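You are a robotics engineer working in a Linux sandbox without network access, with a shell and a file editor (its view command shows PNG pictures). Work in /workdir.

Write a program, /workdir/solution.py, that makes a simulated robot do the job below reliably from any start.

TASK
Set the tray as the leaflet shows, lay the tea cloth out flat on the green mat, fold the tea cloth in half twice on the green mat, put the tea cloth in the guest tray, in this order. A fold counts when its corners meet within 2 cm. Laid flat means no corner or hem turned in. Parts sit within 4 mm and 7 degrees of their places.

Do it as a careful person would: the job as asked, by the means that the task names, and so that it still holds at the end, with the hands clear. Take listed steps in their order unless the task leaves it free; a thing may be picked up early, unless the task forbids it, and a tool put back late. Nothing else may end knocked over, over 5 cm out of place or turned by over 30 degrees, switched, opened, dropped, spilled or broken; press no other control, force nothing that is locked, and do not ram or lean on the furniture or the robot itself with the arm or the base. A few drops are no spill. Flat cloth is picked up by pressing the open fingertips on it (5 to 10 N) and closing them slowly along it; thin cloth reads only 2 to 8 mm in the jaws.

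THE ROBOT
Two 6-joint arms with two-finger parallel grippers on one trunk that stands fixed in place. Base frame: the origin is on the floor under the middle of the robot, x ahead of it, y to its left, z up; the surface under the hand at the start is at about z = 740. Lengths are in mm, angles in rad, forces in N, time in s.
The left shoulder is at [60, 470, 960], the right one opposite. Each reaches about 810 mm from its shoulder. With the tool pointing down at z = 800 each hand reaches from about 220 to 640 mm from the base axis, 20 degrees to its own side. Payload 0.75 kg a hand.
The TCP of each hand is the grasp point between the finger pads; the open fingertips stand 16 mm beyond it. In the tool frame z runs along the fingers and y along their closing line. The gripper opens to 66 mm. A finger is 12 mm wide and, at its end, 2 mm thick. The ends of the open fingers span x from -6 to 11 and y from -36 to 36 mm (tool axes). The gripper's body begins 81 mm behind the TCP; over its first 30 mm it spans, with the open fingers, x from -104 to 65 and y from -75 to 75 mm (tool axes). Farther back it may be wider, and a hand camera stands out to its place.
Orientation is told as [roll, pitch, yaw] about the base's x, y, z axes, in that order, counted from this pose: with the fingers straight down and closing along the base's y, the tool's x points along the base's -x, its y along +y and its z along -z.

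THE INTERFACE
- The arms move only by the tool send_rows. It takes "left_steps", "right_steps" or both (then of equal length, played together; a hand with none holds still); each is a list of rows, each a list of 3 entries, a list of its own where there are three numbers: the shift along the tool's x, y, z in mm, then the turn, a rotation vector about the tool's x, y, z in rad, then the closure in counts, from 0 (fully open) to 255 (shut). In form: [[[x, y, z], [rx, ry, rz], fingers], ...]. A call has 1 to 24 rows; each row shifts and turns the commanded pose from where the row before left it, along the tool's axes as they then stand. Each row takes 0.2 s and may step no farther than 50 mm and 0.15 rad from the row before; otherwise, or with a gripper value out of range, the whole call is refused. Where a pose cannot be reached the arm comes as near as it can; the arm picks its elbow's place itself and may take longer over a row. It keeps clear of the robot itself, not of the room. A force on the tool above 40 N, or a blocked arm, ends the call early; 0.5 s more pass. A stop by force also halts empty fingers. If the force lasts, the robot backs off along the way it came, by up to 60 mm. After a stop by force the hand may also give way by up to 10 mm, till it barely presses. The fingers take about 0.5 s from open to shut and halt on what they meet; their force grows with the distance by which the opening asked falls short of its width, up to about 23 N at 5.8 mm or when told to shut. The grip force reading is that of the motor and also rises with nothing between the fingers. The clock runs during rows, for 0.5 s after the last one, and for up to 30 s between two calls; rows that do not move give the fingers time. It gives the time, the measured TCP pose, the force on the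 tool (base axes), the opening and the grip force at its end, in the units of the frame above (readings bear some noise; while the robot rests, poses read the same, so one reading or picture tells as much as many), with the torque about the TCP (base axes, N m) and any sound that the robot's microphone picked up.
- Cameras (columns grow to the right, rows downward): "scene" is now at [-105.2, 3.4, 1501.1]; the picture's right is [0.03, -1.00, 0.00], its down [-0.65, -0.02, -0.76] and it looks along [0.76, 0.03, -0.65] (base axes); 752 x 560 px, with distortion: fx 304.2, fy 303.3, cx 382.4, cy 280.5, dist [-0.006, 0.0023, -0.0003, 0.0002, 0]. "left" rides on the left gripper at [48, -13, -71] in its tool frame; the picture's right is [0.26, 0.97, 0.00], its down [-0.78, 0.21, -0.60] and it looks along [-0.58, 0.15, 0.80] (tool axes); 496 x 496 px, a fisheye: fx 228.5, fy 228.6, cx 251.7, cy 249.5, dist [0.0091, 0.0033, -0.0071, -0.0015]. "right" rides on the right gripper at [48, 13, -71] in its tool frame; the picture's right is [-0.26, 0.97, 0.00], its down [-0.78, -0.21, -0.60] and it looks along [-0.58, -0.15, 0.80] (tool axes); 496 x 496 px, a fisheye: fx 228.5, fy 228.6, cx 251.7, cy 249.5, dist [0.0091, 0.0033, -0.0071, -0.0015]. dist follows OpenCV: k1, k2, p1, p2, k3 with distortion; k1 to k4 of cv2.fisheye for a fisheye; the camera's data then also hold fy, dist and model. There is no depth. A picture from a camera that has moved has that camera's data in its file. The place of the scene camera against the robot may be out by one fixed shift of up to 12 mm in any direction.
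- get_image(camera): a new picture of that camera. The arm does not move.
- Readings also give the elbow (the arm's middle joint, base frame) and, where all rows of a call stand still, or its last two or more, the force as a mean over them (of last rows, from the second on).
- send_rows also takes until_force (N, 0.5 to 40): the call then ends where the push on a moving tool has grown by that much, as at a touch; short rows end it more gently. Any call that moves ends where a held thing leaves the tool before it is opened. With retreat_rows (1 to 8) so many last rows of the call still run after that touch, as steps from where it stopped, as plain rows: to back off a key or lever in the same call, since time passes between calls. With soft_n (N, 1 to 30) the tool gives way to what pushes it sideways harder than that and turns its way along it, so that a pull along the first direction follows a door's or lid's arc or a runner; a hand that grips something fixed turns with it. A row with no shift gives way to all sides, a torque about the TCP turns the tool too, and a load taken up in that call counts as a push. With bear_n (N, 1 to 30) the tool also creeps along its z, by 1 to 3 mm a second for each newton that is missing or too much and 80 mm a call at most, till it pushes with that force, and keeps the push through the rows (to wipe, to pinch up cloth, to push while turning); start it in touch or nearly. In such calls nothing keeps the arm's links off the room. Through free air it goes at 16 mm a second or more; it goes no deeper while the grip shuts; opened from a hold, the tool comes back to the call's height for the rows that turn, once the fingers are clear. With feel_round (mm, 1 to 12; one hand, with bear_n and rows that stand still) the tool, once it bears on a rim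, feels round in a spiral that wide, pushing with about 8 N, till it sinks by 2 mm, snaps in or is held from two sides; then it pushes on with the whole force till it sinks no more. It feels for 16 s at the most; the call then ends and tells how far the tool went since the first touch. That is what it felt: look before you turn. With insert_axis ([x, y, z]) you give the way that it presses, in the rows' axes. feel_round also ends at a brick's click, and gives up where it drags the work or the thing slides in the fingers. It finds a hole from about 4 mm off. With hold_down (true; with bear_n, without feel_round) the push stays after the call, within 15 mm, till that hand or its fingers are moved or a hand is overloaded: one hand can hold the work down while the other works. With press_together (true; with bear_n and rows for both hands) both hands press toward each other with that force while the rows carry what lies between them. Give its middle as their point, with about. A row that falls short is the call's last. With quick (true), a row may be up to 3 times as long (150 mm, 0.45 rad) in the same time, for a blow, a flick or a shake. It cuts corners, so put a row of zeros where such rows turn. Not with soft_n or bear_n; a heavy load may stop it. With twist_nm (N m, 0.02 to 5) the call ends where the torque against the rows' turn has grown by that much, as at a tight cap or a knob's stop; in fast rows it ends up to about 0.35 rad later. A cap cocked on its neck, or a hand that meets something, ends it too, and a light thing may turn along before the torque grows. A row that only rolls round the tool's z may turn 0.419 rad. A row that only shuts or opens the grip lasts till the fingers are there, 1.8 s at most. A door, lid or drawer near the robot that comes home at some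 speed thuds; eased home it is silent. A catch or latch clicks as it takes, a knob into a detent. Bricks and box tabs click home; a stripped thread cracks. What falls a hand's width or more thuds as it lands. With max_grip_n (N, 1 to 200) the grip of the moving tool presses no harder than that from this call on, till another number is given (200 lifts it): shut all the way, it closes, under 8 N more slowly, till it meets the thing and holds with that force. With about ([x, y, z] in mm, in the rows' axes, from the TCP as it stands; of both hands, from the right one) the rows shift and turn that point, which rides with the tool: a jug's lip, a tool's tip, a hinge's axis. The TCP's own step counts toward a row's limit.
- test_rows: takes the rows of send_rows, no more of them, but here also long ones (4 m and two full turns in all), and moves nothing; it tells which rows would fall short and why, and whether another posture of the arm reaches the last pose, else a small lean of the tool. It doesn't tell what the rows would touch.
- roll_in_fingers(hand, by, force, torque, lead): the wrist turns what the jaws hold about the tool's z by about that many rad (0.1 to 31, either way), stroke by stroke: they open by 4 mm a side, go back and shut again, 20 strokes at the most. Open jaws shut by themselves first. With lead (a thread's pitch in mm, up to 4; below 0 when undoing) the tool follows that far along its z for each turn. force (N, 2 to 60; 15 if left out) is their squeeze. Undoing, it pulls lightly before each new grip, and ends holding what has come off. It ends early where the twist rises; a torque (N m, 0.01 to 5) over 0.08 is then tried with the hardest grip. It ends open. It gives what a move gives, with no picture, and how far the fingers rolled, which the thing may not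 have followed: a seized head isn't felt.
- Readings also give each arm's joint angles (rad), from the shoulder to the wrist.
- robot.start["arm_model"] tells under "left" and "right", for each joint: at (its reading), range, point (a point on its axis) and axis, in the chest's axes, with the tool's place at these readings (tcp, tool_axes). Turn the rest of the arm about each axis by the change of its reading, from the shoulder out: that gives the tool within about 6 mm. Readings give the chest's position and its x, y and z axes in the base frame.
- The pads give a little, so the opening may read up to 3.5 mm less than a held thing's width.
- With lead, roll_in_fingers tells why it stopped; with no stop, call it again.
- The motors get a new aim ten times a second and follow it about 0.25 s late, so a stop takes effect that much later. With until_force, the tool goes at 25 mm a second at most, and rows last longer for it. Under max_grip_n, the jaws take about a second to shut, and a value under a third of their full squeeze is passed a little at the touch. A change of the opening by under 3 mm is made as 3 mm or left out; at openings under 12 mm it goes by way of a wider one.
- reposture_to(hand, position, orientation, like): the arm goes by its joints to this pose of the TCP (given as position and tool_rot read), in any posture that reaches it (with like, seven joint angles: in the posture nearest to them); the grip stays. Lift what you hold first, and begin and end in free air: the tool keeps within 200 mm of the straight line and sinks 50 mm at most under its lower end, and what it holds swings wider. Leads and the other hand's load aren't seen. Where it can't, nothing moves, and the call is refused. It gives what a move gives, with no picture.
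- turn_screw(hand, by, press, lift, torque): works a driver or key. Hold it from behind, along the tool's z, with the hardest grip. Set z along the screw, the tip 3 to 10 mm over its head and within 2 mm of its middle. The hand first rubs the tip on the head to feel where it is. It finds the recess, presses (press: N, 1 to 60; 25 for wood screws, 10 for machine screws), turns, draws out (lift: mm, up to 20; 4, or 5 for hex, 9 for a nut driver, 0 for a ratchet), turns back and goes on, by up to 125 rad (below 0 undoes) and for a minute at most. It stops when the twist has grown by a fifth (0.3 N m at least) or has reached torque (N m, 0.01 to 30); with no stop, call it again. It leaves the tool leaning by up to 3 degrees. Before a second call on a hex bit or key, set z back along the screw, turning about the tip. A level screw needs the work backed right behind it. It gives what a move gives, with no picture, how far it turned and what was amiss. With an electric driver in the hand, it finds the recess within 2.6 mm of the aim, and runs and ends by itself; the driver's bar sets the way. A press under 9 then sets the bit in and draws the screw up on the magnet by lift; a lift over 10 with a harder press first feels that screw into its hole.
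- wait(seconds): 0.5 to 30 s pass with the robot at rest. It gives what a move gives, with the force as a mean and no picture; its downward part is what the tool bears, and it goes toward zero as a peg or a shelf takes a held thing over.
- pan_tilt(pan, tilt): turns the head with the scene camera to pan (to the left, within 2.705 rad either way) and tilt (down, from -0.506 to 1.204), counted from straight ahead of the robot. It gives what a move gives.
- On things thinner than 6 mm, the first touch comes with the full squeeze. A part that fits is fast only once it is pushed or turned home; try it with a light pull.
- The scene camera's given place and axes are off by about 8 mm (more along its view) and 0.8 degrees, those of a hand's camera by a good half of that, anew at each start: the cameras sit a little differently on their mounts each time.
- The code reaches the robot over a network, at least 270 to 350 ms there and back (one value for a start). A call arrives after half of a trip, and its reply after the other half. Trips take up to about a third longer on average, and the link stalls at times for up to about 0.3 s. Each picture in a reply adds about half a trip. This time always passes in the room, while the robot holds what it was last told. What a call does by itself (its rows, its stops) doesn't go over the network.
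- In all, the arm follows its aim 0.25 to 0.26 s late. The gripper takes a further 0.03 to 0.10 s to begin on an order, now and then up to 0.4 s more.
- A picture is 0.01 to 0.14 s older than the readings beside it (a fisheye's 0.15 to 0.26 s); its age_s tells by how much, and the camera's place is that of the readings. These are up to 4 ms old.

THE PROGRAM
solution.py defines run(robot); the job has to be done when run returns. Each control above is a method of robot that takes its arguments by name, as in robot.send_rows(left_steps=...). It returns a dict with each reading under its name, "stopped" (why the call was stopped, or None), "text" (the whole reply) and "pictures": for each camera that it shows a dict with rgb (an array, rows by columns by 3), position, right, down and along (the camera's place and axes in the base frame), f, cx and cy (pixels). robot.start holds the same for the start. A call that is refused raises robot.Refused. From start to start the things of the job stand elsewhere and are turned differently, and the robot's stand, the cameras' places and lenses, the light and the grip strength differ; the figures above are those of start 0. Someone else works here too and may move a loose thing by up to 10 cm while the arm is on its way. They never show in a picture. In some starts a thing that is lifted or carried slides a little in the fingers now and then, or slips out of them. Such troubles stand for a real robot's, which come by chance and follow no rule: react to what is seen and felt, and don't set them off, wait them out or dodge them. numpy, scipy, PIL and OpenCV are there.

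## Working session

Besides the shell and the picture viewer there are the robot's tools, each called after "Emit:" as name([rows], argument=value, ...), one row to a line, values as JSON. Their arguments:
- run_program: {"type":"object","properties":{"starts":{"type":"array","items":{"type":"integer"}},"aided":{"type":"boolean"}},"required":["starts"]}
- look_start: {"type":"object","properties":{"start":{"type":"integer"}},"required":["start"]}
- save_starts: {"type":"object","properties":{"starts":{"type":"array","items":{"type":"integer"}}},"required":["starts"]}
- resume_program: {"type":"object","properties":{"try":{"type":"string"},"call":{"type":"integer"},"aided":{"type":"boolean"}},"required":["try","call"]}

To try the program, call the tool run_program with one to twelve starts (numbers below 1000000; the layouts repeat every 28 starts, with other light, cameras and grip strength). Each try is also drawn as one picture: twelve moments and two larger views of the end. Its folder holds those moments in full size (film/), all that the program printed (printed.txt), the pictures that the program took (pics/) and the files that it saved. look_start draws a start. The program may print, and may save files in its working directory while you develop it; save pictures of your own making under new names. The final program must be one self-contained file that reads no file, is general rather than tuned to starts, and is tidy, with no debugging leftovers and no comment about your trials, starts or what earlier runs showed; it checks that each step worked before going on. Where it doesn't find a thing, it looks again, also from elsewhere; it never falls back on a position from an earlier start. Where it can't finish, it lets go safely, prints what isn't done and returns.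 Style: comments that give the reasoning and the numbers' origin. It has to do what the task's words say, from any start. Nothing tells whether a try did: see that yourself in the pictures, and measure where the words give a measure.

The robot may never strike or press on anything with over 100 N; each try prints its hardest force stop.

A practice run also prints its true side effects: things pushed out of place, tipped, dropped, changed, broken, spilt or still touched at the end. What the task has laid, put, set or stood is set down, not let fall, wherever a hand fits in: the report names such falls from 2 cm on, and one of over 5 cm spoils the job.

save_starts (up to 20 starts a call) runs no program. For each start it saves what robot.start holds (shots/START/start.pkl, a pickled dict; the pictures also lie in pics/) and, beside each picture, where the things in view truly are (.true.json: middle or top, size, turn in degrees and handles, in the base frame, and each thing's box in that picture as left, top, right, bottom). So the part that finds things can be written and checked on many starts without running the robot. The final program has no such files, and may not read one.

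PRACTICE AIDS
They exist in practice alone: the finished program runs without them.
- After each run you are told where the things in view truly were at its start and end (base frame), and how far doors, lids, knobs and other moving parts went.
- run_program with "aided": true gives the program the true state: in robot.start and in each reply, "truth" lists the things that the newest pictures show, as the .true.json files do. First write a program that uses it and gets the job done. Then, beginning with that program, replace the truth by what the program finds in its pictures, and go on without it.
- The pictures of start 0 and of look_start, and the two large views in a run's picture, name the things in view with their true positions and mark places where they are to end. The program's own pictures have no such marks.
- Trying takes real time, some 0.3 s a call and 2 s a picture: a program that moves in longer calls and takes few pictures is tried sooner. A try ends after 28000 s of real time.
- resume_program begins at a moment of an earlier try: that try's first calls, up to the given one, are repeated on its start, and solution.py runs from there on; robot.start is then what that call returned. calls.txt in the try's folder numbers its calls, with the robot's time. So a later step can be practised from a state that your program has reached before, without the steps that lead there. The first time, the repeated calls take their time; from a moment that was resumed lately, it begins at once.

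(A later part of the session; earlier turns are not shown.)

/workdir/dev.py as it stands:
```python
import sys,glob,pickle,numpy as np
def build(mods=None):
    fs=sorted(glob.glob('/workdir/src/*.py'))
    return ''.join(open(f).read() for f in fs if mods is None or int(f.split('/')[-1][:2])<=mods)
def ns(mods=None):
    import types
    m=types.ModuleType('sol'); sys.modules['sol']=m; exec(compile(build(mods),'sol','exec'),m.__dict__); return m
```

View /workdir/v/a.png

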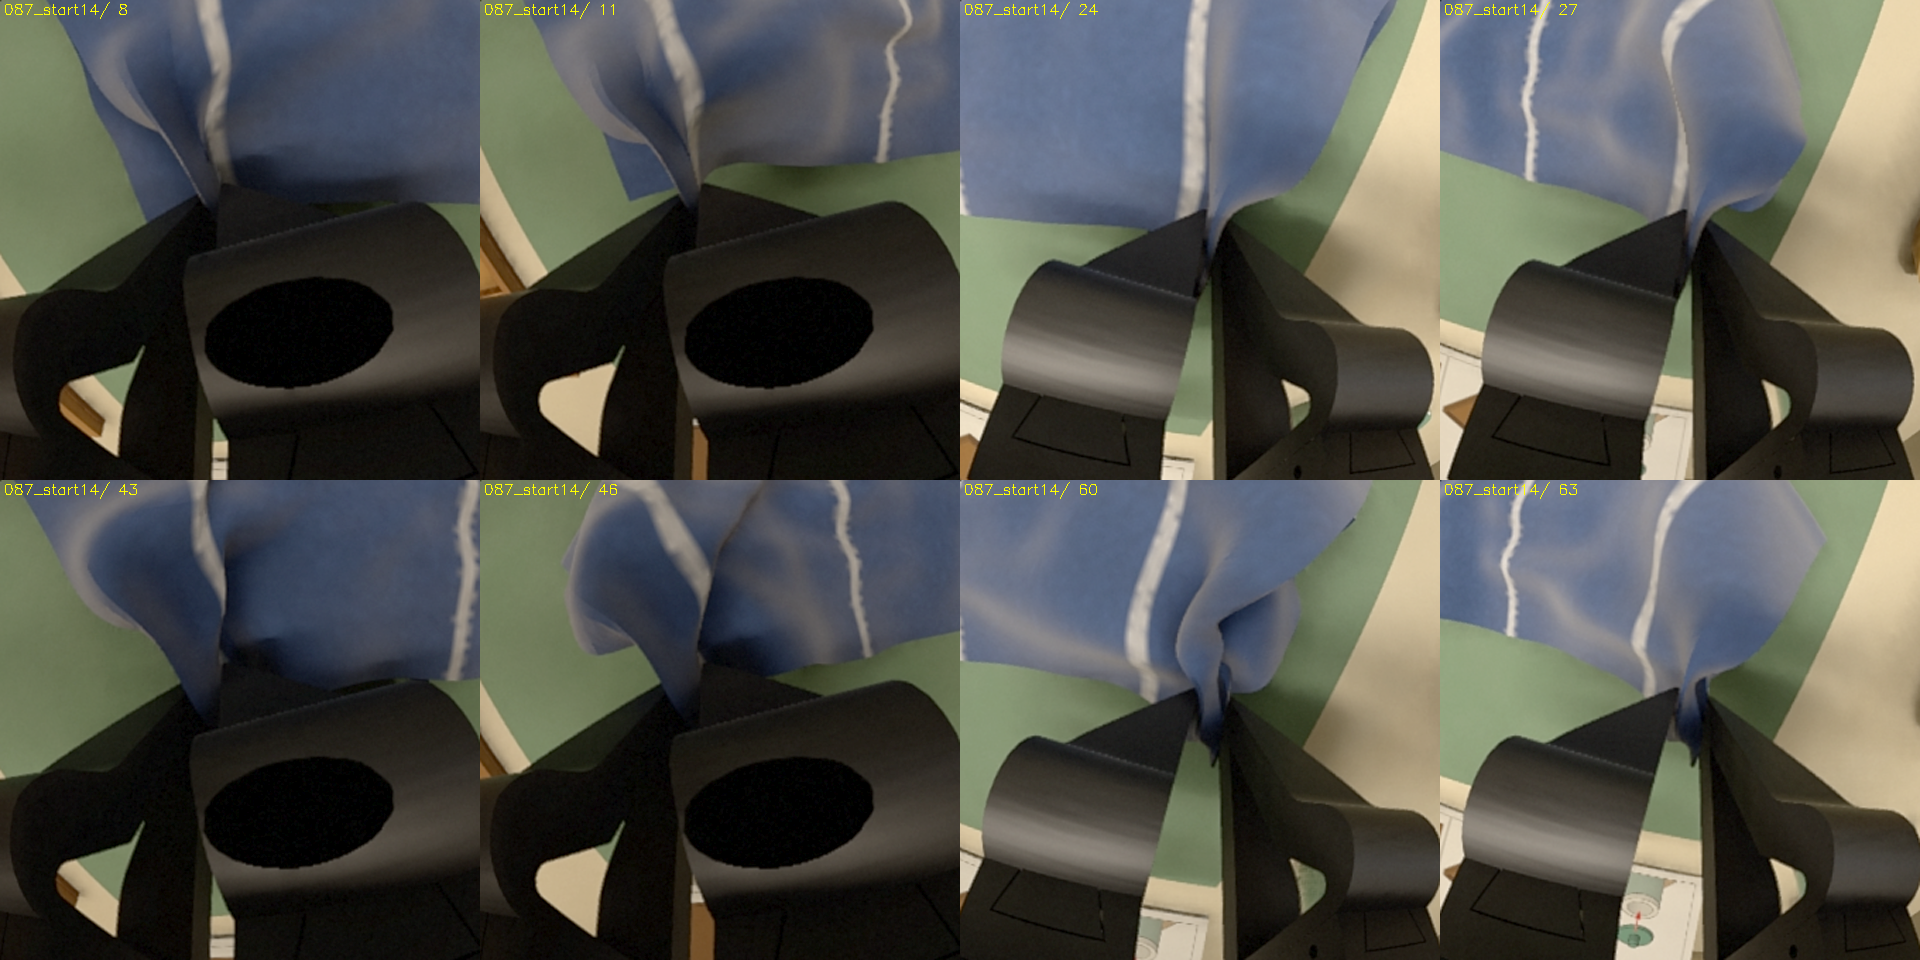

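```bash
cd /workdir; ls -t exp | head -24 | tr '\n' ' '; grep -l -i iron exp/*.py; for r in 071 073 075 076 077; do for d in runs/${r}_start*; do echo == $d; grep -v SNAP $d/out.txt | cut -c1-210 | head -24; done; done
```

```text
e63.py common2.py e62.py e61.py e60.py e53.py e52.py e51.py f1.py e50.py e49.py e48.py flipA.py e47.py e46.py e45.py e44.py e43.py e42.py e41.py e39.py e40.py e38.py e37.py exp/e40.py
== runs/071_start22
[139] RESUME 057_start22:139
[141] SURVEY in t 340 area 0.48 box 156 303 0.52 756.00 [[443, -126, 742], [446, -119, 747], [444, 172, 742], [439, 172, 741]] [8, 5, 298, 291, 298, 291]
[142] start [[291, 641, 985], [290, -640, 987]] [31.9, 32.6] [[443, -126, 742], [446, -119, 747], [444, 172, 742], [439, 172, 741]] [8, 5, 298, 291] 756.00
[146] onflange [[304, -114, 746], [289, -639, 987]] [39.6, 32.6] [[443, -126, 742], [446, -119, 747], [444, 172, 742], [439, 172, 741]] [8, 5, 298, 291] 756.00
[149] gripped [[303, -115, 746], [289, -639, 987]] [1.8, 32.6] [[428, -134, 742], [430, -128, 746], [445, 166, 742], [441, 165, 741]] [6, 4, 299, 294] 756.00
[153] lift [[327, -103, 834], [402, -159, 766]] [1.8, 40.5] [[418, -144, 741], [419, -138, 744], [443, 158, 742], [438, 157, 741]] [6, 5, 302, 297] 842.00
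[154] edge [ 418.6 -140.6] [-1.   0.3]
[156] under [[327, -102, 835], [400, -100, 757]] [1.8, 40.5] [[431, -136, 752], [431, -131, 756], [443, 157, 742], [438, 157, 741]] [5, 5, 293, 288] 844.00
[160] shut [[328, -102, 837], [398, -112, 747]] [1.8, 3.1] [[421, -140, 756], [426, -123, 772], [444, 146, 742], [439, 145, 741]] [18, 5, 286, 270] 846.00
[162] in hand [[-22.4 -15.2 -25.3]
 [-27.6   8.1 -25.9]]
[167] hang [[325, -170, 1039], [435, -169, 1031]] [1.8, 2.6] [[460, -193, 1049], [456, -186, 1058], [463, -166, 769], [455, -169, 767]] [8, 9, 25, 21] 1058.00
[172] top [[324, 84, 883], [434, 87, 883]] [1.8, 2.6] [[457, 63, 905], [453, 68, 912], [478, -70, 743], [457, -81, 743]] [6, 24, 144, 140] 912.00
[177] hang [[323, -169, 1036], [434, -171, 1029]] [1.8, 2.6] [[456, -195, 1049], [452, -190, 1056], [465, -168, 768], [456, -170, 765]] [6, 9, 25, 26] 1056.00
[180] top [[325, 84, 882], [435, 86, 883]] [1.8, 2.6] [[458, 63, 904], [454, 68, 911], [478, -74, 743], [458, -81, 743]] [6, 21, 144, 144] 911.00
[185] hang [[324, -169, 1034], [435, -170, 1028]] [1.8, 2.6] [[457, -193, 1048], [454, -189, 1055], [468, -167, 767], [459, -169, 764]] [5, 9, 24, 26] 1055.00
[188] top [[325, 83, 884], [434, 85, 885]] [1.8, 2.6] [[457, 63, 906], [454, 66, 912], [484, -67, 743], [461, -80, 744]] [4, 26, 143, 136] 912.00
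[189] in hand [[-22.8  -3.6 -30.1]
 [-19.8   2.5 -32.9]]
[191] arc0 [[335, -7, 854], [446, -3, 841]] [1.8, 2.6] [[469, -26, 862], [466, -22, 868], [484, -60, 743], [461, -74, 744]] [5, 27, 49, 42] 868.00
[194] arc1 [[343, -39, 796], [452, -32, 799]] [1.8, 2.6] [[475, -55, 820], [472, -52, 825], [484, -60, 743], [461, -74, 744]] [4, 27, 24, 14] 825.00
[197] arc2 [[341, -47, 753], [451, -41, 752]] [1.8, 2.6] [[474, -64, 772], [472, -61, 778], [484, -59, 743], [461, -73, 746]] [4, 27, 16, 12] 778.00
[201] free [[332, -29, 813], [450, -76, 805]] [23.8, 23.8] [[475, -81, 741], [474, -79, 748], [483, -63, 744], [460, -77, 743]] [2, 27, 16, 18] 773.00
[206] SURVEY in t 468 area 0.26 box 172 152 0.27 773.00 [[475, -81, 741], [474, -79, 748], [483, -63, 744], [460, -77, 743]] [2, 27, 16, 18, 20, 14]
== runs/073_start22
[148] RESUME 072_start22:148
[150] SURVEY in t 347 area 0.48 box 158 310 0.52 756.00 [[471, -144, 743], [471, -136, 748], [473, 157, 742], [470, 157, 741]] [8, 3, 301, 293, 301, 293]
[151] start [[291, 641, 988], [290, -640, 985]] [14.3, 14.1] [[471, -144, 743], [471, -136, 748], [473, 157, 742], [470, 157, 741]] [8, 3, 301, 293] 756.00
[155] onflange [[333, -128, 746], [291, -640, 987]] [40.3, 14.1] [[471, -144, 743], [471, -136, 748], [473, 157, 742], [470, 157, 741]] [8, 3, 301, 293] 756.00
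[159] gripped [[334, -129, 745], [291, -641, 988]] [4.8, 14.1] [[461, -149, 743], [460, -142, 747], [474, 151, 742], [471, 151, 741]] [7, 3, 300, 293] 756.00
[163] lift [[356, -118, 834], [432, -189, 766]] [1.8, 40.3] [[449, -161, 741], [450, -153, 745], [471, 140, 742], [469, 140, 741]] [8, 2, 302, 294] 844.00
[164] edge [ 449.6 -156.6] [-1.   0.3]
[166] under [[357, -118, 835], [435, -117, 761]] [1.8, 39.4] [[465, -119, 760], [466, -120, 769], [471, 139, 742], [469, 140, 741]] [1, 2, 259, 259] 846.00
[170] shut [[357, -118, 838], [432, -122, 753]] [1.8, 11.2] [[465, -120, 762], [460, -116, 775], [471, 139, 742], [469, 139, 741]] [6, 2, 259, 255] 848.00
[172] in hand [[-32.8   8.1  -5. ]
 [-27.8  19.9 -11.9]]
[177] hang [[343, -169, 1045], [449, -169, 1026]] [1.8, 2.4] [[476, -178, 1024], [475, -170, 1044], [456, -163, 759], [446, -173, 756]] [8, 14, 30, 20] 1055.00
[182] top [[339, 84, 890], [445, 88, 884]] [1.8, 2.4] [[473, 79, 881], [470, 87, 904], [477, -78, 743], [453, -85, 746]] [9, 25, 165, 165] 904.00
[187] hang [[343, -169, 1040], [451, -173, 1028]] [1.8, 2.4] [[477, -183, 1026], [474, -174, 1048], [467, -179, 763], [458, -175, 757]] [9, 10, 21, 9] 1051.00
[190] top [[338, 83, 889], [445, 89, 883]] [1.8, 2.4] [[473, 79, 881], [469, 88, 903], [474, -82, 743], [452, -89, 745]] [10, 23, 169, 170] 903.00
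[191] in hand [[-28.5  -8.7  -4.8]
 [-24.5  12.2 -16.2]]
[193] arc0 [[337, -20, 855], [444, -15, 841]] [1.8, 2.4] [[472, -24, 839], [468, -15, 862], [474, -75, 743], [453, -84, 745]] [10, 23, 63, 60] 866.00
[196] arc1 [[335, -55, 802], [441, -43, 796]] [1.8, 2.4] [[469, -51, 794], [464, -43, 817], [474, -75, 743], [453, -84, 745]] [9, 23, 37, 34] 817.00
[199] arc2 [[335, -61, 754], [440, -51, 751]] [1.8, 2.4] [[471, -55, 751], [462, -51, 772], [475, -72, 744], [453, -81, 744]] [10, 24, 32, 25] 772.00
[203] free [[294, -53, 809], [452, -94, 809]] [23.8, 24.4] [[469, -84, 743], [469, -82, 755], [478, -77, 744], [456, -86, 743]] [2, 24, 13, 10] 767.00
[208] SURVEY in t 463 area 0.26 box 170 155 0.28 767.00 [[469, -84, 743], [469, -82, 755], [478, -77, 744], [456, -86, 743]] [2, 24, 13, 10, 11, 14]
[208] real 261.86
== runs/075_start22
[208] RESUME 073_start22:208
[210] SURVEY in t 465 area 0.26 box 170 156 0.28 767.00 [[469, -84, 743], [469, -82, 755], [478, -77, 744], [456, -86, 743]] [2, 24, 13, 10, 11, 14]
[211] start [[291, 641, 988], [290, -641, 989]] [23.8, 24.4] [[469, -84, 743], [469, -82, 755], [478, -77, 744], [456, -86, 743]] [2, 24, 13, 10] 767.00
[211] box [403.7 -12.2   0. ] [171.  156.4]
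[214] s0 [[290, 640, 988], [386, -149, 790]] [23.8, 65.6] [[469, -84, 743], [469, -82, 755], [478, -77, 744], [456, -86, 743]] [2, 24, 13, 10] 767.00
[216] near 328.20
[220] over0 [[289, 640, 989], [346, -61, 764]] [23.8, 29.7] [[469, -84, 743], [469, -82, 755], [478, -77, 744], [456, -86, 743]] [2, 24, 13, 10] 767.00
[223] end0 [[289, 640, 989], [366, -58, 746]] [23.8, 29.7] [[480, -74, 743], [480, -72, 755], [488, -67, 744], [467, -77, 743]] [2, 23, 13, 9] 767.00
[224] [-4.1 -3.7  9.7]
[228] s1 [[289, 640, 989], [384, -151, 790]] [23.8, 65.6] [[481, -74, 743], [480, -72, 755], [489, -67, 744], [467, -77, 743]] [2, 24, 14, 10] 767.00
[234] over1 [[289, 640, 990], [365, -27, 765]] [23.8, 29.7] [[481, -74, 743], [480, -72, 755], [489, -67, 744], [467, -77, 743]] [2, 24, 14, 10] 767.00
[237] end1 [[289, 640, 990], [383, -25, 745]] [23.8, 29.7] [[487, -70, 743], [487, -68, 755], [495, -63, 744], [473, -73, 743]] [2, 24, 14, 9] 767.00
[238] [-3.3 -3.7  6. ]
[242] s2 [[289, 640, 990], [384, -151, 791]] [23.8, 65.6] [[488, -69, 743], [488, -67, 755], [496, -62, 744], [474, -72, 743]] [2, 24, 14, 9] 767.00
[246] SURVEY in t 535 area 0.26 box 170 156 0.28 767.00 [[488, -69, 743], [488, -67, 755], [496, -62, 744], [474, -72, 743]] [2, 24, 14, 9, 11, 15]
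[246] real 96.21
== runs/076_start22
[122] RESUME 034_start22:122
[124] SURVEY in t 292 area 0.97 lack 0.6 0.98 749.00 [[295, -129, 743], [591, -112, 745], [581, 176, 741], [281, 168, 744]] [296, 300, 297, 288, 418, 418]
[124] aim off [-3.2, -2.0]
[124] Traceback (most recent call last):
  File "solution.py", line 1583, in go
    try: f(Rec(robot))
         ~^^^^^^^^^^^^
  File "solution.py", line 1701, in run
    A,x=resume(robot); J=job(A,x); s=fold1(A,J)
                                     ~~~~~^^^^^
  File "solution.py", line 1652, in fold1
    J.last='first_'; J.pinch(ps,FOLD_GRIP,lift=12.); tc(A,'pre',list(ps)); A.grip(list(ps),[20.]); J.back_off(list(ps)); J.survey(); tc(A,'pre2')
                     ~~~~~~~^^^^^^^^^^^^^^^^^^^^^^^
  File "solution.py", line 1621, in pinch
    r=Cloth.pinch(J,poses,opening,**k); P('pinched',[J.arms.opening[h] for h in poses]); return r
  File "solution.py", line 1150, in pinch
    self.come_over({hand: (point + 30 * UP, axes) for hand, (point, axes) in poses.items()}, opening)
    ~~~~~~~~~~~~~~^^^^^^^^^^^^^^^^^^^^^^^^^^^^^^^^^^^^^^^^^^^^^^^^^^^^^^^^^^^^^^^^^^^^^^^^^^^^^^^^^^^
  File "solution.py", line 1100, in come_over
    self.arms.move(paths, opening=opening)
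    ~~~~~~~~~~~~~~^^^^^^^^^^^^^^^^^^^^^^^^
  File "solution.py", line 627, in move
    raise Trouble("the hands would touch each other")
<run_path>.Trouble: the hands would touch each other
== runs/077_start22
[122] RESUME 034_start22:122
[124] SURVEY in t 292 area 0.97 lack 0.6 0.98 749.00 [[295, -129, 743], [591, -112, 745], [581, 176, 741], [281, 168, 744]] [296, 300, 297, 288, 418, 418]
[124] 21.60
[124] aim off [3.2, 2.0]
[126] press ('l', 'x 3.5 y -2.9 z 3.3 roll -0.6 tilt 20 F 8 up -2') ('r', 'x 4.8 y 2.8 z 3.0 roll 0.4 tilt 20 F 5 up -2')
[129] pinched [2.2, 2.2]
[130] pre [[435, 74, 751], [437, -9, 751]] [2.2, 2.2] [[306, -125, 745], [572, -85, 743], [565, 171, 741], [293, 162, 744]] [269, 272, 287, 256] 767.00
[136] SURVEY first_ t 323 area 0.82 lack 6.2 0.85 766.00 [[306, -127, 745], [571, -84, 743], [566, 171, 741], [293, 162, 744]] [268, 273, 289, 255, 395, 371]
[137] pre2 [[290, 642, 983], [288, -639, 982]] [20.2, 20.0] [[306, -126, 745], [571, -84, 743], [566, 171, 741], [293, 163, 744]] [268, 273, 289, 255] 766.00
[137] aim off [-4.8, 2.1]
[141] press ('l', 'x -2.0 y 1.9 z 2.0 roll 0.5 tilt 0 F 9 up 1') ('r', 'x 0.1 y -1.2 z 1.8 roll -0.5 tilt 0 F 8 up -2')
[144] pinched [8.6, 2.2]
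[148] hang1 [[517, 148, 913], [518, -119, 913]] [2.6, 2.2] [[512, -148, 795], [536, -132, 813], [513, 159, 805], [505, 149, 778]] [29, 13, 297, 292] 922.00
[150] {'left': array([ 0.1, -0.1,  1. ]), 'right': array([0.7, 0.4, 0.6])}
[153] laid [[340, 148, 750], [336, -119, 748]] [2.9, 2.2] [[456, -147, 744], [453, -125, 746], [451, 166, 741], [469, 154, 741]] [22, 22, 301, 291] 768.00
[155] {'left': array([ 2.5, -1.4,  0.7]), 'right': array([ 0.4,  2.6, -2.1])}
[160] SURVEY first_ t 378 area 0.49 box 155 312 0.52 754.00 [[456, -147, 744], [453, -125, 746], [452, 166, 741], [469, 154, 741]] [22, 21, 301, 291, 313, 279]
[161] one [[291, 639, 984], [291, -639, 982]] [13.9, 14.3] [[456, -147, 744], [453, -125, 746], [452, 166, 741], [469, 154, 741]] [22, 21, 301, 291] 754.00
[162] start [[291, 639, 984], [291, -639, 982]] [13.9, 14.3] [[456, -147, 744], [453, -125, 746], [452, 166, 741], [469, 154, 741]] [22, 21, 301, 291] 754.00
[165] press ('l', 'x -3.5 y 2.8 z 2.6 roll 0.5 tilt 23 F 3 up -2')
[168] gripped [[319, -128, 746], [292, -640, 983]] [1.8, 14.3] [[444, -154, 744], [445, -131, 746], [454, 159, 741], [470, 146, 741]] [23, 21, 301, 290] 754.00
[172] lift [[341, -102, 835], [409, -170, 783]] [1.8, 40.3] [[432, -156, 742], [435, -133, 744], [454, 157, 741], [470, 144, 741]] [23, 21, 302, 291] 843.00
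[173] edge [ 433.6 -144.1] [-0.9  0.3]
[173] room [12, 6, 8, 10]
```

```bash
cd /workdir; cat t9.py; for s in 9 14 18 21 26; do echo == $s; awk '/> second_fold/{f=1} f{print} /SURVEY second/{if(f)exit}' runs/085_start$s/out.txt | grep -v SNAP | cut -c1-230; done
```

```text
from tools import *
import dev
S=dev.ns(); np.set_printoptions(precision=0,suppress=True,linewidth=200); ims=[]
for run,a,b,o in (('083_start21/',219,235,0),('083_start26/',186,202,0),('083_start22/',191,234,0),('082_start22/',2,18,148),('084_start14/',137,153,0)):
    V,c,_=views(run,S); L=load(run); A=S.Arms.__new__(S.Arms); A.calibration=c; A.q={};A.opening={};A.force={}
    for i,(n,k,r) in enumerate(L[:b+1]):
        if 'left_position' in r: A._read(r)
        if i in V:
            T=V[i].truth
            if 'green mat' in T: m=T['green mat']['top'][:2]
            if i>=a and 'tea cloth' in T:
                C=np.array(T['tea cloth']['own_corners'],float); C[:,:2]=S.world(c.value['mat'],C[:,:2]-m); C=C[np.sort(np.argsort(C[:,1])[:2])]
                print(run,i+o,V[i].name,C.round().tolist(),'K',A.pose('left')[0],A.opening['left'],'S',A.pose('right')[0],A.opening['right'])
                if V[i].name=='right':
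                    v=V[i]; P=C.mean(0)+[-40,10,25]; d=S.unit(P-v.position); ex=S.unit(np.cross(d,[0,0,1])); ey=np.cross(d,ex); g=np.mgrid[-90:90:.3,-90:90:.3]
                    im=(255*(np.clip(v.colours(P+g[1][...,None]*ex+g[0][...,None]*ey),0,255)/255)**.6).astype(np.uint8)
                    for q in C:
                        u=q-v.position; u=u*S.norm(P-v.position)/(u@d)+v.position-P; cv2.circle(im,(int((u@ex+90)/.3),int((u@ey+90)/.3)),4,(255,0,0),1)
                    ims.append(im)
sheet(ims,3,'a')
== 9
[131] > second_fold
[138] press ('l', 'x -7.4 y 3.2 z 2.5 roll 0.7 tilt 23 F 2 up -4')
[145] press ('l', 'x -9.1 y 8.3 z 2.2 roll 1.2 tilt 23 F 5 up -12')
[152] press ('l', 'x -3.2 y 0.7 z 2.8 roll 0.1 tilt 25 F 4 up -2')
[159] scooped 0 tips [[365, -95, 836], [434, -139, 801]] w [1.9, 63.4] C [[463, 188, 746], [474, -111, 742], [455, -124, 753], [462, 176, 745]] [299, 300, 12, 23] 844.00
[163] scooped 0 tips [[365, -95, 836], [431, -138, 800]] w [1.9, 63.4] C [[463, 188, 746], [474, -111, 743], [454, -124, 754], [462, 176, 745]] [299, 300, 12, 24] 844.00
[166] press ('l', 'x -4.3 y 1.2 z 4.1 roll 0.2 tilt 28 F 4 up -2')
[168] > recover the strip's corners could not be gripped together
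[168] trying again: the strip's corners could not be gripped together
[173] SURVEY recover t 383 area 0.47 box 150 308 0.52 759.00 [[457, 193, 745], [490, -100, 741], [478, -113, 748], [457, 181, 745]] [295, 295, 12, 18, 307, 283]
[173] strip None (array([116., 153.]), array([300.2, 311.5]))
[175] SURVEY recover t 384 area 0.47 box 151 308 0.52 759.00 [[457, 193, 745], [490, -100, 741], [478, -113, 748], [457, 181, 745]] [295, 295, 12, 18, 307, 283]
[175] > hang_and_lay True True {'left': [309.0, 165.0], 'right': [358.0, -132.0]}
[185] pinched [2.2, 3.2]
[198] SURVEY hang_and_lay t 448 area 0.31 box 122 292 0.34 776.00 [[396, 165, 745], [417, -123, 741], [434, -127, 741], [390, 159, 747]] [289, 289, 8, 17, 294, 283]
[198] > hang_and_lay False True {'left': [397.0, 157.0], 'right': [433.0, -133.0]}
[208] pinched [3.5, 2.2]
[218] SURVEY hang_and_lay t 505 area 0.36 box 183 293 0.41 773.00 [[630, 148, 753], [439, -25, 744], [626, -131, 742], [620, 144, 749]] [258, 275, 11, 215, 279, 248]
[218] > hang_and_lay True False {'left': [542.0, 160.0], 'right': [439.0, -31.0]}
[231] pinched [2.6, 2.6]
[233] STOP stopped in row 19 (left hand): the force on the tool changed by as much as was asked; the commanded pose now l
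[244] SURVEY hang_and_lay t 573 area 0.55 box 246 278 0.59 773.00 [[357, 98, 745], [348, -146, 741], [537, 13, 745], [431, 190, 741]] [244, 206, 118, 247, 199, 346]
[244] > hang_and_lay False True {'left': [540.0, 6.0], 'right': [343.0, -152.0]}
[254] pinched [2.2, 2.6]
[256] STOP stopped in row 3 (right hand): the force on the tool changed by as much as was asked; the commanded pose now l
[265] SURVEY hang_and_lay t 632 area 0.85 lack 5.2 0.88 772.00 [[346, -151, 741], [600, -121, 756], [610, 146, 747], [321, 145, 742]] [256, 289, 297, 267, 397, 385]
[265] Traceback (most recent call last):
  File "solution.py", line 2474, in go
    try: f(Rec(robot))
         ~^^^^^^^^^^^^
  File "solution.py", line 2595, in run
    J.fold_and_stow(); P('DONE',gaps(),local(J.tray,J.survey().place)-COMPARTMENT)
    ~~~~~~~~~~~~~~~^^
  File "solution.py", line 2423, in fold_and_stow
    shape = self.spread()
  File "solution.py", line 1784, in spread
    shape = self.survey()
  File "solution.py", line 2504, in survey
    if J.arms.reply['time']>globals().get('LIMIT',1e9): raise TimeoutError
                                                        ^^^^^^^^^^^^^^^^^^
TimeoutError

[265] real 941.93
== 14
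[113] > second_fold
[119] press ('l', 'x -2.3 y 0.2 z 2.3 roll 0.1 tilt 44 F 5 up -2')
[132] scooped 0 tips [[364, -139, 840], [426, -165, 765]] w [3.4, 63.1] C [[465, 94, 745], [446, -159, 759], [388, -160, 776], [460, 90, 745]] [254, 260, 6, 58] 853.00
[136] scooped 0 tips [[364, -139, 841], [434, -213, 800]] w [3.4, 63.1] C [[465, 94, 745], [446, -159, 758], [389, -160, 777], [460, 90, 745]] [254, 260, 6, 57] 854.00
[139] press ('l', 'x -4.9 y -0.2 z 4.2 roll -0.1 tilt 46 F 4 up -2')
[141] > recover the strip's corners could not be gripped together
[141] trying again: the strip's corners could not be gripped together
[146] SURVEY recover t 356 area 0.43 box 151 295 0.48 775.00 [[464, 94, 745], [440, -202, 741], [385, -168, 742], [459, 90, 745]] [297, 268, 6, 65, 274, 293]
[146] strip None None
[148] SURVEY recover t 357 area 0.43 box 151 295 0.48 775.00 [[464, 94, 745], [440, -202, 741], [385, -168, 742], [459, 90, 745]] [297, 268, 6, 65, 274, 293]
[148] > hang_and_lay True True {'left': [310.0, 92.0], 'right': [327.0, -198.0]}
[157] pinched [2.4, 2.8]
[170] SURVEY hang_and_lay t 417 area 0.34 box 129 292 0.37 781.00 [[407, 93, 744], [393, -182, 741], [442, -186, 742], [421, 71, 741]] [275, 258, 26, 49, 281, 255]
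[170] > hang_and_lay True True {'left': [340.0, 100.0], 'right': [315.0, -192.0]}
[178] STOP stopped in row 8 (left hand): the held thing left the tool; the commanded pose is now the measured one
[181] pinched [3.1, 3.0]
[194] SURVEY hang_and_lay t 480 area 0.34 box 124 291 0.35 782.00 [[394, 101, 744], [388, -177, 741], [411, -189, 741], [431, 83, 744]] [278, 273, 41, 26, 290, 264]
[194] > hang_and_lay False True {'left': [432.0, 83.0], 'right': [426.0, -187.0]}
[205] pinched [2.3, 3.2]
[215] SURVEY hang_and_lay t 534 area 0.38 box 139 292 0.40 773.00 [[577, 72, 748], [622, -198, 741], [636, -204, 741], [598, 76, 742]] [274, 283, 21, 15, 282, 275]
[215] > hang_and_lay True True {'left': [546.0, 84.0], 'right': [509.0, -207.0]}
[224] pinched [4.4, 0.0]
[232] pinched [4.7]
[246] SURVEY hang_and_lay t 613 area 0.36 box 135 294 0.37 773.00 [[381, 89, 754], [353, -122, 741], [401, -190, 741], [400, 97, 742]] [213, 287, 21, 83, 280, 224]
[246] > hang_and_lay False True {'left': [404.0, 100.0], 'right': [416.0, -192.0]}
[254] STOP stopped in row 8 (left hand): the held thing left the tool; the commanded pose is now the measured one
[257] pinched [5.6, 2.5]
[267] SURVEY hang_and_lay t 672 area 0.37 box 174 290 0.40 779.00 [[608, 80, 756], [448, -87, 755], [604, -194, 741], [626, 96, 744]] [231, 291, 24, 189, 274, 255]
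[267] Traceback (most recent call last):
  File "solution.py", line 2474, in go
    try: f(Rec(robot))
         ~^^^^^^^^^^^^
  File "solution.py", line 2595, in run
    J.fold_and_stow(); P('DONE',gaps(),local(J.tray,J.survey().place)-COMPARTMENT)
    ~~~~~~~~~~~~~~~^^
  File "solution.py", line 2423, in fold_and_stow
    shape = self.spread()
  File "solution.py", line 1784, in spread
    shape = self.survey()
  File "solution.py", line 2504, in survey
    if J.arms.reply['time']>globals().get('LIMIT',1e9): raise TimeoutError
                                                        ^^^^^^^^^^^^^^^^^^
TimeoutError

[267] real 1161.08
== 18
[161] > second_fold
[167] press ('l', 'x -0.5 y -0.9 z 1.7 roll -0.1 tilt 23 F 5 up -2')
[171] press ('l', 'x -1.7 y 1.4 z 2.3 roll 0.2 tilt 18 F 4 up -3')
[178] press ('l', 'x -3.4 y 1.3 z 2.1 roll 0.2 tilt 23 F 3 up -2')
[185] scooped 0 tips [[352, -68, 837], [437, -125, 805]] w [2.3, 61.8] C [[435, -117, 741], [411, -107, 757], [464, 179, 742], [461, 179, 741]] [26, 3, 297, 291] 847.00
[189] scooped 0 tips [[352, -68, 838], [431, -128, 798]] w [2.3, 61.8] C [[434, -117, 741], [411, -107, 757], [464, 179, 742], [461, 179, 741]] [25, 3, 297, 291] 847.00
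[192] press ('l', 'x -1.0 y 2.8 z 2.7 roll 0.6 tilt 18 F 4 up -2')
[194] > recover the strip's corners could not be gripped together
[194] trying again: the strip's corners could not be gripped together
[198] SURVEY recover t 446 area 0.46 box 156 303 0.50 759.00 [[458, -114, 742], [438, -106, 745], [461, 178, 742], [458, 178, 741]] [22, 3, 292, 285, 292, 285]
[198] strip None (array([132.8, 153.5]), array([294.6, 291.1]))
[200] SURVEY recover t 448 area 0.46 box 155 302 0.50 759.00 [[458, -114, 742], [438, -106, 745], [461, 178, 742], [458, 178, 741]] [22, 3, 292, 285, 292, 285]
[200] > hang_and_lay False True {'left': [459.0, 176.0], 'right': [460.0, -115.0]}
[210] pinched [2.3, 2.6]
[220] SURVEY hang_and_lay t 504 area 0.38 box 176 291 0.44 774.00 [[620, -138, 741], [612, -124, 749], [631, 154, 754], [533, 38, 741]] [16, 152, 196, 279, 292, 180]
[220] > hang_and_lay True True {'left': [458.0, 114.0], 'right': [520.0, -122.0]}
[229] pinched [2.0, 2.3]
[231] STOP stopped in row 2 (right hand): the force on the tool changed by as much as was asked; the commanded pose now l
[243] SURVEY hang_and_lay t 563 area 0.44 box 185 274 0.49 774.00 [[454, -116, 741], [425, -122, 744], [477, 126, 744], [371, 145, 741]] [30, 108, 274, 253, 243, 272]
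[243] > hang_and_lay False True {'left': [477.0, 122.0], 'right': [453.0, -114.0]}
[255] pinched [2.3, 4.3]
[257] STOP stopped in row 3 (right hand): the force on the tool changed by as much as was asked; the commanded pose now l
[266] SURVEY hang_and_lay t 623 area 0.27 box 148 247 0.35 783.00 [[618, -111, 741], [595, -102, 742], [619, 142, 741], [489, 7, 741]] [25, 187, 175, 245, 253, 152]
[266] Traceback (most recent call last):
  File "solution.py", line 2474, in go
    try: f(Rec(robot))
         ~^^^^^^^^^^^^
  File "solution.py", line 2595, in run
    J.fold_and_stow(); P('DONE',gaps(),local(J.tray,J.survey().place)-COMPARTMENT)
    ~~~~~~~~~~~~~~~^^
  File "solution.py", line 2423, in fold_and_stow
    shape = self.spread()
  File "solution.py", line 1784, in spread
    shape = self.survey()
  File "solution.py", line 2504, in survey
    if J.arms.reply['time']>globals().get('LIMIT',1e9): raise TimeoutError
                                                        ^^^^^^^^^^^^^^^^^^
TimeoutError

[266] real 935.02
== 21
[146] > second_fold
[152] press ('l', 'x -3.7 y 1.3 z 2.9 roll 0.5 tilt 41 F 2 up -2')
[163] scooped 1 tips [[359, -141, 841], [434, -163, 750]] w [1.9, 2.4] C [[459, -187, 784], [457, -189, 788], [472, 81, 742], [470, 79, 741]] [3, 3, 266, 270] 850.00
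[164] picked tips [[359, -141, 841], [434, -163, 750]] w [1.9, 2.4] C [[459, -187, 784], [457, -189, 788], [472, 81, 742], [470, 79, 741]] [3, 3, 266, 270] 850.00
[164] tilt 0.72 in hand [[-25.0, 4.0, -42.0], [-23.0, 5.0, -46.0]]
[171] foot goal [478.  -97.4  -0. ] seen [499.8 -61.7   0.2] 0.22 true [[458, 36, 916], [452, 35, 919], [506, -60, 743], [491, -66, 744]] [6, 16, 107, 109]
[174] corners seen [[505.0, -50.0], [504.0, -51.0]] true [[486, -25, 875], [482, -26, 879], [506, -52, 743], [490, -59, 744]] [4, 17, 34, 35]
[184] SURVEY second_fold t 430 area 0.24 box 166 163 0.27 772.00 [[497, -87, 744], [496, -85, 749], [503, -53, 741], [484, -63, 742]] [2, 21, 27, 33, 35, 25]
== 26
[146] > second_fold
[152] press ('l', 'x -3.9 y 0.7 z 3.4 roll 0.0 tilt 48 F 4 up -2')
[163] scooped 1 tips [[365, -144, 839], [428, -152, 749]] w [1.9, 2.9] C [[468, 115, 742], [466, 112, 741], [456, -163, 742], [460, -157, 768]] [4, 7, 272, 275] 841.00
[164] picked tips [[365, -144, 839], [428, -152, 749]] w [1.9, 2.9] C [[468, 115, 742], [466, 112, 741], [456, -163, 742], [460, -157, 768]] [4, 7, 272, 275] 841.00
[164] tilt 0.84 in hand [[-27.0, -14.0, -2.0], [-31.0, 8.0, -18.0]]
[171] foot goal [ 480.4 -102.4   -0. ] seen [ 478.3 -106.    -0. ] -0.03 true [[479, -109, 742], [477, -108, 744], [457, 66, 870], [455, 59, 901]] [2, 7, 170, 175]
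[174] corners seen [[477.0, -107.0], [476.0, -109.0]] true [[478, -109, 742], [477, -108, 745], [477, -34, 831], [473, -41, 861]] [1, 8, 68, 74]
[183] SURVEY second_fold t 419 area 0.26 box 168 150 0.28 765.00 [[436, -129, 741], [433, -129, 743], [446, -130, 741], [422, -125, 756]] [3, 25, 15, 13, 10, 12]
```

```bash
cd /workdir; cat exp/e40.py | cut -c1-260; cat src/10_geometry.py; for d in runs/064* runs/065*; do echo $d; grep -v SNAP $d/out.txt | cut -c1-200 | head -20; done
```

```text
@harness
def run(robot):
    A,x=resume(robot); J=job(A,x); s=J.survey()
    def fold(poses,crease,turned,way):
        J.pinch(poses,FOLD_GRIP); pair,up,down=J.fold_route(poses,crease,turned,way); pair.go(up,12); A.grip(HANDS,[0]*2)
        def span(): P('span',norm(A.pose('left')[0]-A.pose('right')[0]),A.force['left'],A.force['right'],A.opening)
        span()
        for e in (4,8,12): pair.go([up[-1]+[0,0,0,0,e]],5,free=False); span()
        down[:,4]+=TAUT; pair.go(down,10,free=False); span(); st(A,'laid'); pair.go([down[-1]-[0,0,0,0,TAUT-3]],5,free=False); J.let_go(HANDS)
    J.fold=fold; J.first_fold(s); s=J.survey()
    yaw=s.place[2]; u=left_of(heading(yaw)); ch=s.chords(heading(yaw))[:,0]; mid=s.place[:2]+((ch[3:9].mean(0)-s.place[:2])@heading(yaw))*heading(yaw)
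    def side(tag):
        J.come_over({'right':(at(mid-60*u-10*heading(yaw),800),tool_axes(yaw+np.pi/2,.5))},66); A.grip(['right'],[66]); st(A,tag); A.look('right')
    side('roll')
    for k in (-33,33,-100,100):
        h='right' if k<0 else 'left'; xy=mid+k*u+INS*heading(yaw); pose=J.touching(h,xy,yaw,66)
        if k>0: A.park(['right'])
        elif k==-100: A.park(['left'])
        J.come_over({h:(pose[0]+35*UP,pose[1])},66); J.bear_down({h:pose},6); J.back_off([h])
    J.survey(); side('ironed')
import re
from contextlib import suppress

import cv2
import numpy as np
from scipy.optimize import least_squares
from scipy.spatial.transform import Rotation

HANDS = ("left", "right")
SIDE = {"left": 1.0, "right": -1.0}
UP = np.array([0.0, 0.0, 1.0])
TABLE = 740.0                       # top of the table and of the mat


class Trouble(Exception):
    """A step could not be done; the text says which."""


class Crowded(Trouble):
    def __init__(self):
        super().__init__("the hands would touch each other")


# ---------------------------------------------------------------- geometry

def unit(v):
    v = np.asarray(v, float)
    return v / (np.linalg.norm(v, axis=-1, keepdims=True) + 1e-12)


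def norm(v):
    return np.linalg.norm(v, axis=-1)


def at(xy, z):
    """The point(s) xy at height z."""
    xy = np.asarray(xy, float)[..., :2]
    return np.concatenate([xy, np.broadcast_to(np.asarray(z, float), xy.shape[:-1])[..., None]], -1)


def heading(angle):
    return np.stack([np.cos(angle), np.sin(angle)], -1)


def bearing(v):
    return np.arctan2(v[..., 1], v[..., 0])


def wrap(angle, period=2 * np.pi):
    return (angle + period / 2) % period - period / 2


def turn(vector):
    return cv2.Rodrigues(np.asarray(vector, float))[0]


def turn_of(matrix):
    return Rotation.from_matrix(matrix).as_rotvec()


def about_z(a):
    c, s = np.cos(a), np.sin(a)
    return np.array([[c, -s, 0], [s, c, 0], [0, 0, 1.0]])


def about_y(a):
    c, s = np.cos(a), np.sin(a)
    return np.array([[c, 0, s], [0, 1.0, 0], [-s, 0, c]])


def tool_axes(yaw, tilt=0.0, toward=None):
    """Tool axes: fingers down, the hand camera looking along yaw, then the fingers
    swung by tilt toward the bearing `toward` (yaw itself if left out)."""
    toward = yaw if toward is None else toward
    swing = turn(tilt * np.array([np.sin(toward), -np.cos(toward), 0.0]))
    return swing @ about_z(yaw) @ np.diag([-1.0, 1.0, -1.0])


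def yaw_of(axes):
    return bearing(axes[:, 1]) - np.pi / 2


def left_of(v):
    return np.stack([-v[..., 1], v[..., 0]], -1)


def rectangle(place, size):
    """Corners, counter-clockwise from the near right, of a rectangle at (x, y, yaw)."""
    signs = np.array([[-1, -1], [1, -1], [1, 1], [-1, 1]]) * np.asarray(size) / 2
    return place[:2] + signs @ about_z(place[2])[:2, :2].T


def local(place, points):
    """Points in the axes of a thing at (x, y, yaw)."""
    return (np.asarray(points, float)[..., :2] - place[:2]) @ about_z(place[2])[:2, :2]


def world(place, points):
    return np.asarray(points, float) @ about_z(place[2])[:2, :2].T + place[:2]


# -------------------------------------------------------------- kinematics
# Lengths are those of robot.start["arm_model"] with all joints at zero. The
# reading's third joint is fixed and left out; the left arm's roll joints count
# the other way round.

SHOULDER = {"left": np.array([60.0, 470.0, 960.0]), "right": np.array([60.0, -470.0, 960.0])}
JOINT_SIGN = {"left": np.array([-1.0, 1, 1, -1, 1, -1]), "right": np.ones(6)}
UPPER_ARM = np.array([59.6, 0.0, 300.0])
FOREARM = 300.0
HAND = 199.7
# The joints' ranges less a margin; the elbow and the wrist also stay clear of straight.
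JOINT_LOW = np.array([-2.9, -1.7, 0.47, -2.9, 0.2, -2.9])
JOINT_HIGH = np.array([2.9, 1.17, 3.0, 2.9, 2.1, 2.9])


def forward(hand, q):
    """TCP, tool axes, elbow and wrist at joint angles q."""
    upper = about_z(q[0]) @ about_y(q[1])
    fore = upper @ about_y(q[2])
    axes = fore @ about_z(q[3]) @ about_y(q[4]) @ about_z(q[5])
    elbow = SHOULDER[hand] + upper @ UPPER_ARM
    wrist = elbow + FOREARM * fore[:, 2]
    return wrist + HAND * axes[:, 2], axes, elbow, wrist


def inverse(hand, position, axes):
    """Elbow-up joint angles for a pose, or None beyond the arm's length."""
    w = position - HAND * axes[:, 2] - SHOULDER[hand]
    a, kink = norm(UPPER_ARM), np.arctan2(UPPER_ARM[0], UPPER_ARM[2])
    cosine = (w @ w - a * a - FOREARM ** 2) / (2 * a * FOREARM)
    if abs(cosine) > 1:
        return None
    bend = np.arccos(cosine)
    q0 = np.arctan2(w[1], w[0])
    q1 = (np.arctan2(norm(w[:2]), w[2]) - kink
          - np.arctan2(FOREARM * np.sin(bend), a + FOREARM * cosine))
    q2 = bend + kink
    m = (about_z(q0) @ about_y(q1 + q2)).T @ axes
    return np.array([q0, q1, q2, np.arctan2(m[1, 2], m[0, 2]),
                     np.arccos(np.clip(m[2, 2], -1, 1)), np.arctan2(m[2, 1], -m[2, 0])])


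def camera_mount(hand):
    """Nominal place and axes (right, down, along) of a hand camera in its tool frame."""
    s = SIDE[hand]
    along = unit([-0.5767, 0.1528 * s, 0.8025])
    right = np.array([0.256 * s, 0.9667, 0.0])
    right = unit(right - along * (right @ along))
    return np.array([48.0, -12.7 * s, -70.7]), np.stack([right, np.cross(along, right), along], 1)


MOUNT = {hand: camera_mount(hand) for hand in HANDS}

runs/064_start22
[122] RESUME 034_start22:122
[124] SURVEY in t 292 area 0.97 lack 0.6 0.98 749.00 [[295, -129, 743], [591, -112, 745], [581, 176, 741], [281, 168, 744]] [296, 300, 297, 288, 418, 418]
[124] > first_fold
[124] aim off [-6.2, 1.0]
[128] press ('l', 'x -0.8 y 1.3 z 1.9 roll 0.4 tilt 0 F 8 up 2') ('r', 'x -4.3 y -2.3 z 2.0 roll -0.4 tilt 0 F 8 up -2')
[131] pinched [9.0, 2.2]
[133] span 256.44 [-3.7  2.6 -1.1] [-4.3 -3.7 -1.2] {'left': 8.8, 'right': 2.2}
[134] span 265.73 [ 0.4 -2.   0.8] [-5.5 -2.8 -0.6] {'left': 9.0, 'right': 2.2}
[135] span 266.33 [-3.1  1.3 -0.9] [5.7 5.4 0.8] {'left': 9.0, 'right': 2.2}
[136] span 267.83 [ 4.8 -5.   0.1] [6.3 6.7 1.7] {'left': 9.0, 'right': 2.2}
[138] span 268.93 [ 0.8 -2.5 -1.6] [ 2.2  3.6 -0.3] {'left': 9.0, 'right': 2.2}
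[139] laid tips [[307, 166, 744], [309, -103, 746]] w [9.0, 2.2] C [[439, -128, 744], [441, -115, 748], [430, 181, 741], [436, 173, 741]] [13, 10, 301, 296] 759.00
[144] SURVEY first_fold t 338 area 0.48 box 153 313 0.52 755.00 [[450, -122, 743], [452, -109, 747], [428, 181, 741], [435, 173, 741]] [13, 11, 295, 291, 304, 283]
[147] roll tips [[291, 639, 986], [303, -37, 799]] w [31.9, 66.0] C [[450, -122, 743], [452, -109, 747], [428, 181, 741], [435, 173, 741]] [13, 11, 295, 291] 755.00
[150] press ('r', 'x -1.0 y 2.4 z 2.6 roll 0.6 tilt 0 F 5 up -2')
[156] press ('l', 'x -2.1 y 0.0 z 2.3 roll 0.2 tilt 0 F 8 up 3')
[163] press ('r', 'x -0.9 y 0.5 z 3.0 roll 0.2 tilt 0 F 6 up 6')
[169] press ('l', 'x -1.0 y 0.7 z 2.2 roll -0.0 tilt 0 F 8 up 4')
[172] SURVEY first_fold t 414 area 0.49 box 157 311 0.52 754.00 [[445, -123, 744], [447, -110, 748], [425, 182, 741], [432, 174, 741]] [13, 11, 297, 293, 306, 284]
[175] ironed tips [[294, 641, 987], [304, -40, 802]] w [66.0, 66.0] C [[445, -123, 744], [447, -110, 748], [425, 182, 741], [432, 174, 741]] [13, 11, 297, 293] 754.00
runs/065_start22
[172] RESUME 064_start22:172
[174] SURVEY in t 416 area 0.49 box 156 311 0.52 754.00 [[445, -123, 744], [447, -110, 748], [425, 182, 741], [432, 174, 741]] [13, 11, 297, 293, 306, 284]
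[174] > second_fold
[177] press ('l', 'x -0.1 y -4.6 z 3.5 roll -0.9 tilt 0 F 7 up -2') ('r', 'x -2.6 y 0.4 z 1.9 roll 0.2 tilt 34 F 5 up -2')
[178] press [62.0, 62.0] across [ 150.  137. -155. -147.] along [71. 72. 50. 58.] z [-0.  4. -3. -3.] max 306 755.00
[180] w42 [42.2, 41.8] across [ 140.  127. -143. -136.] along [73. 73. 52. 60.] z [-0.  3. -3. -3.] max 283 759.00
[184] w14 [12.3, 12.1] across [ 133.  118. -130. -124.] along [67. 68. 64. 67.] z [-1.  3. -3. -3.] max 263 761.00
[188] shut [8.4, 2.9] across [ 131.  115. -132. -126.] along [66. 68. 61. 64.] z [-2.  1. -4. -4.] max 263 765.00
[192] hang [8.1, 2.9] across [ 1. 22. -7. -3.] along [49. 59. 45. 45.] z [-140. -114. -139. -140.] max 32 930.00
[196] Traceback (most recent call last):
  File "solution.py", line 1583, in go
    try: f(Rec(robot))
         ~^^^^^^^^^^^^
  File "solution.py", line 1662, in run
    J.fold=fold; J.second_fold(s); J.survey()
                 ~~~~~~~~~~~~~^^^
  File "solution.py", line 1606, in f
    self.last=name; return getattr(Cloth,name)(self,*a,**k)
                           ~~~~~~~~~~~~~~~~~~~^^^^^^^^^^^^^
  File "solution.py", line 1547, in second_fold
```

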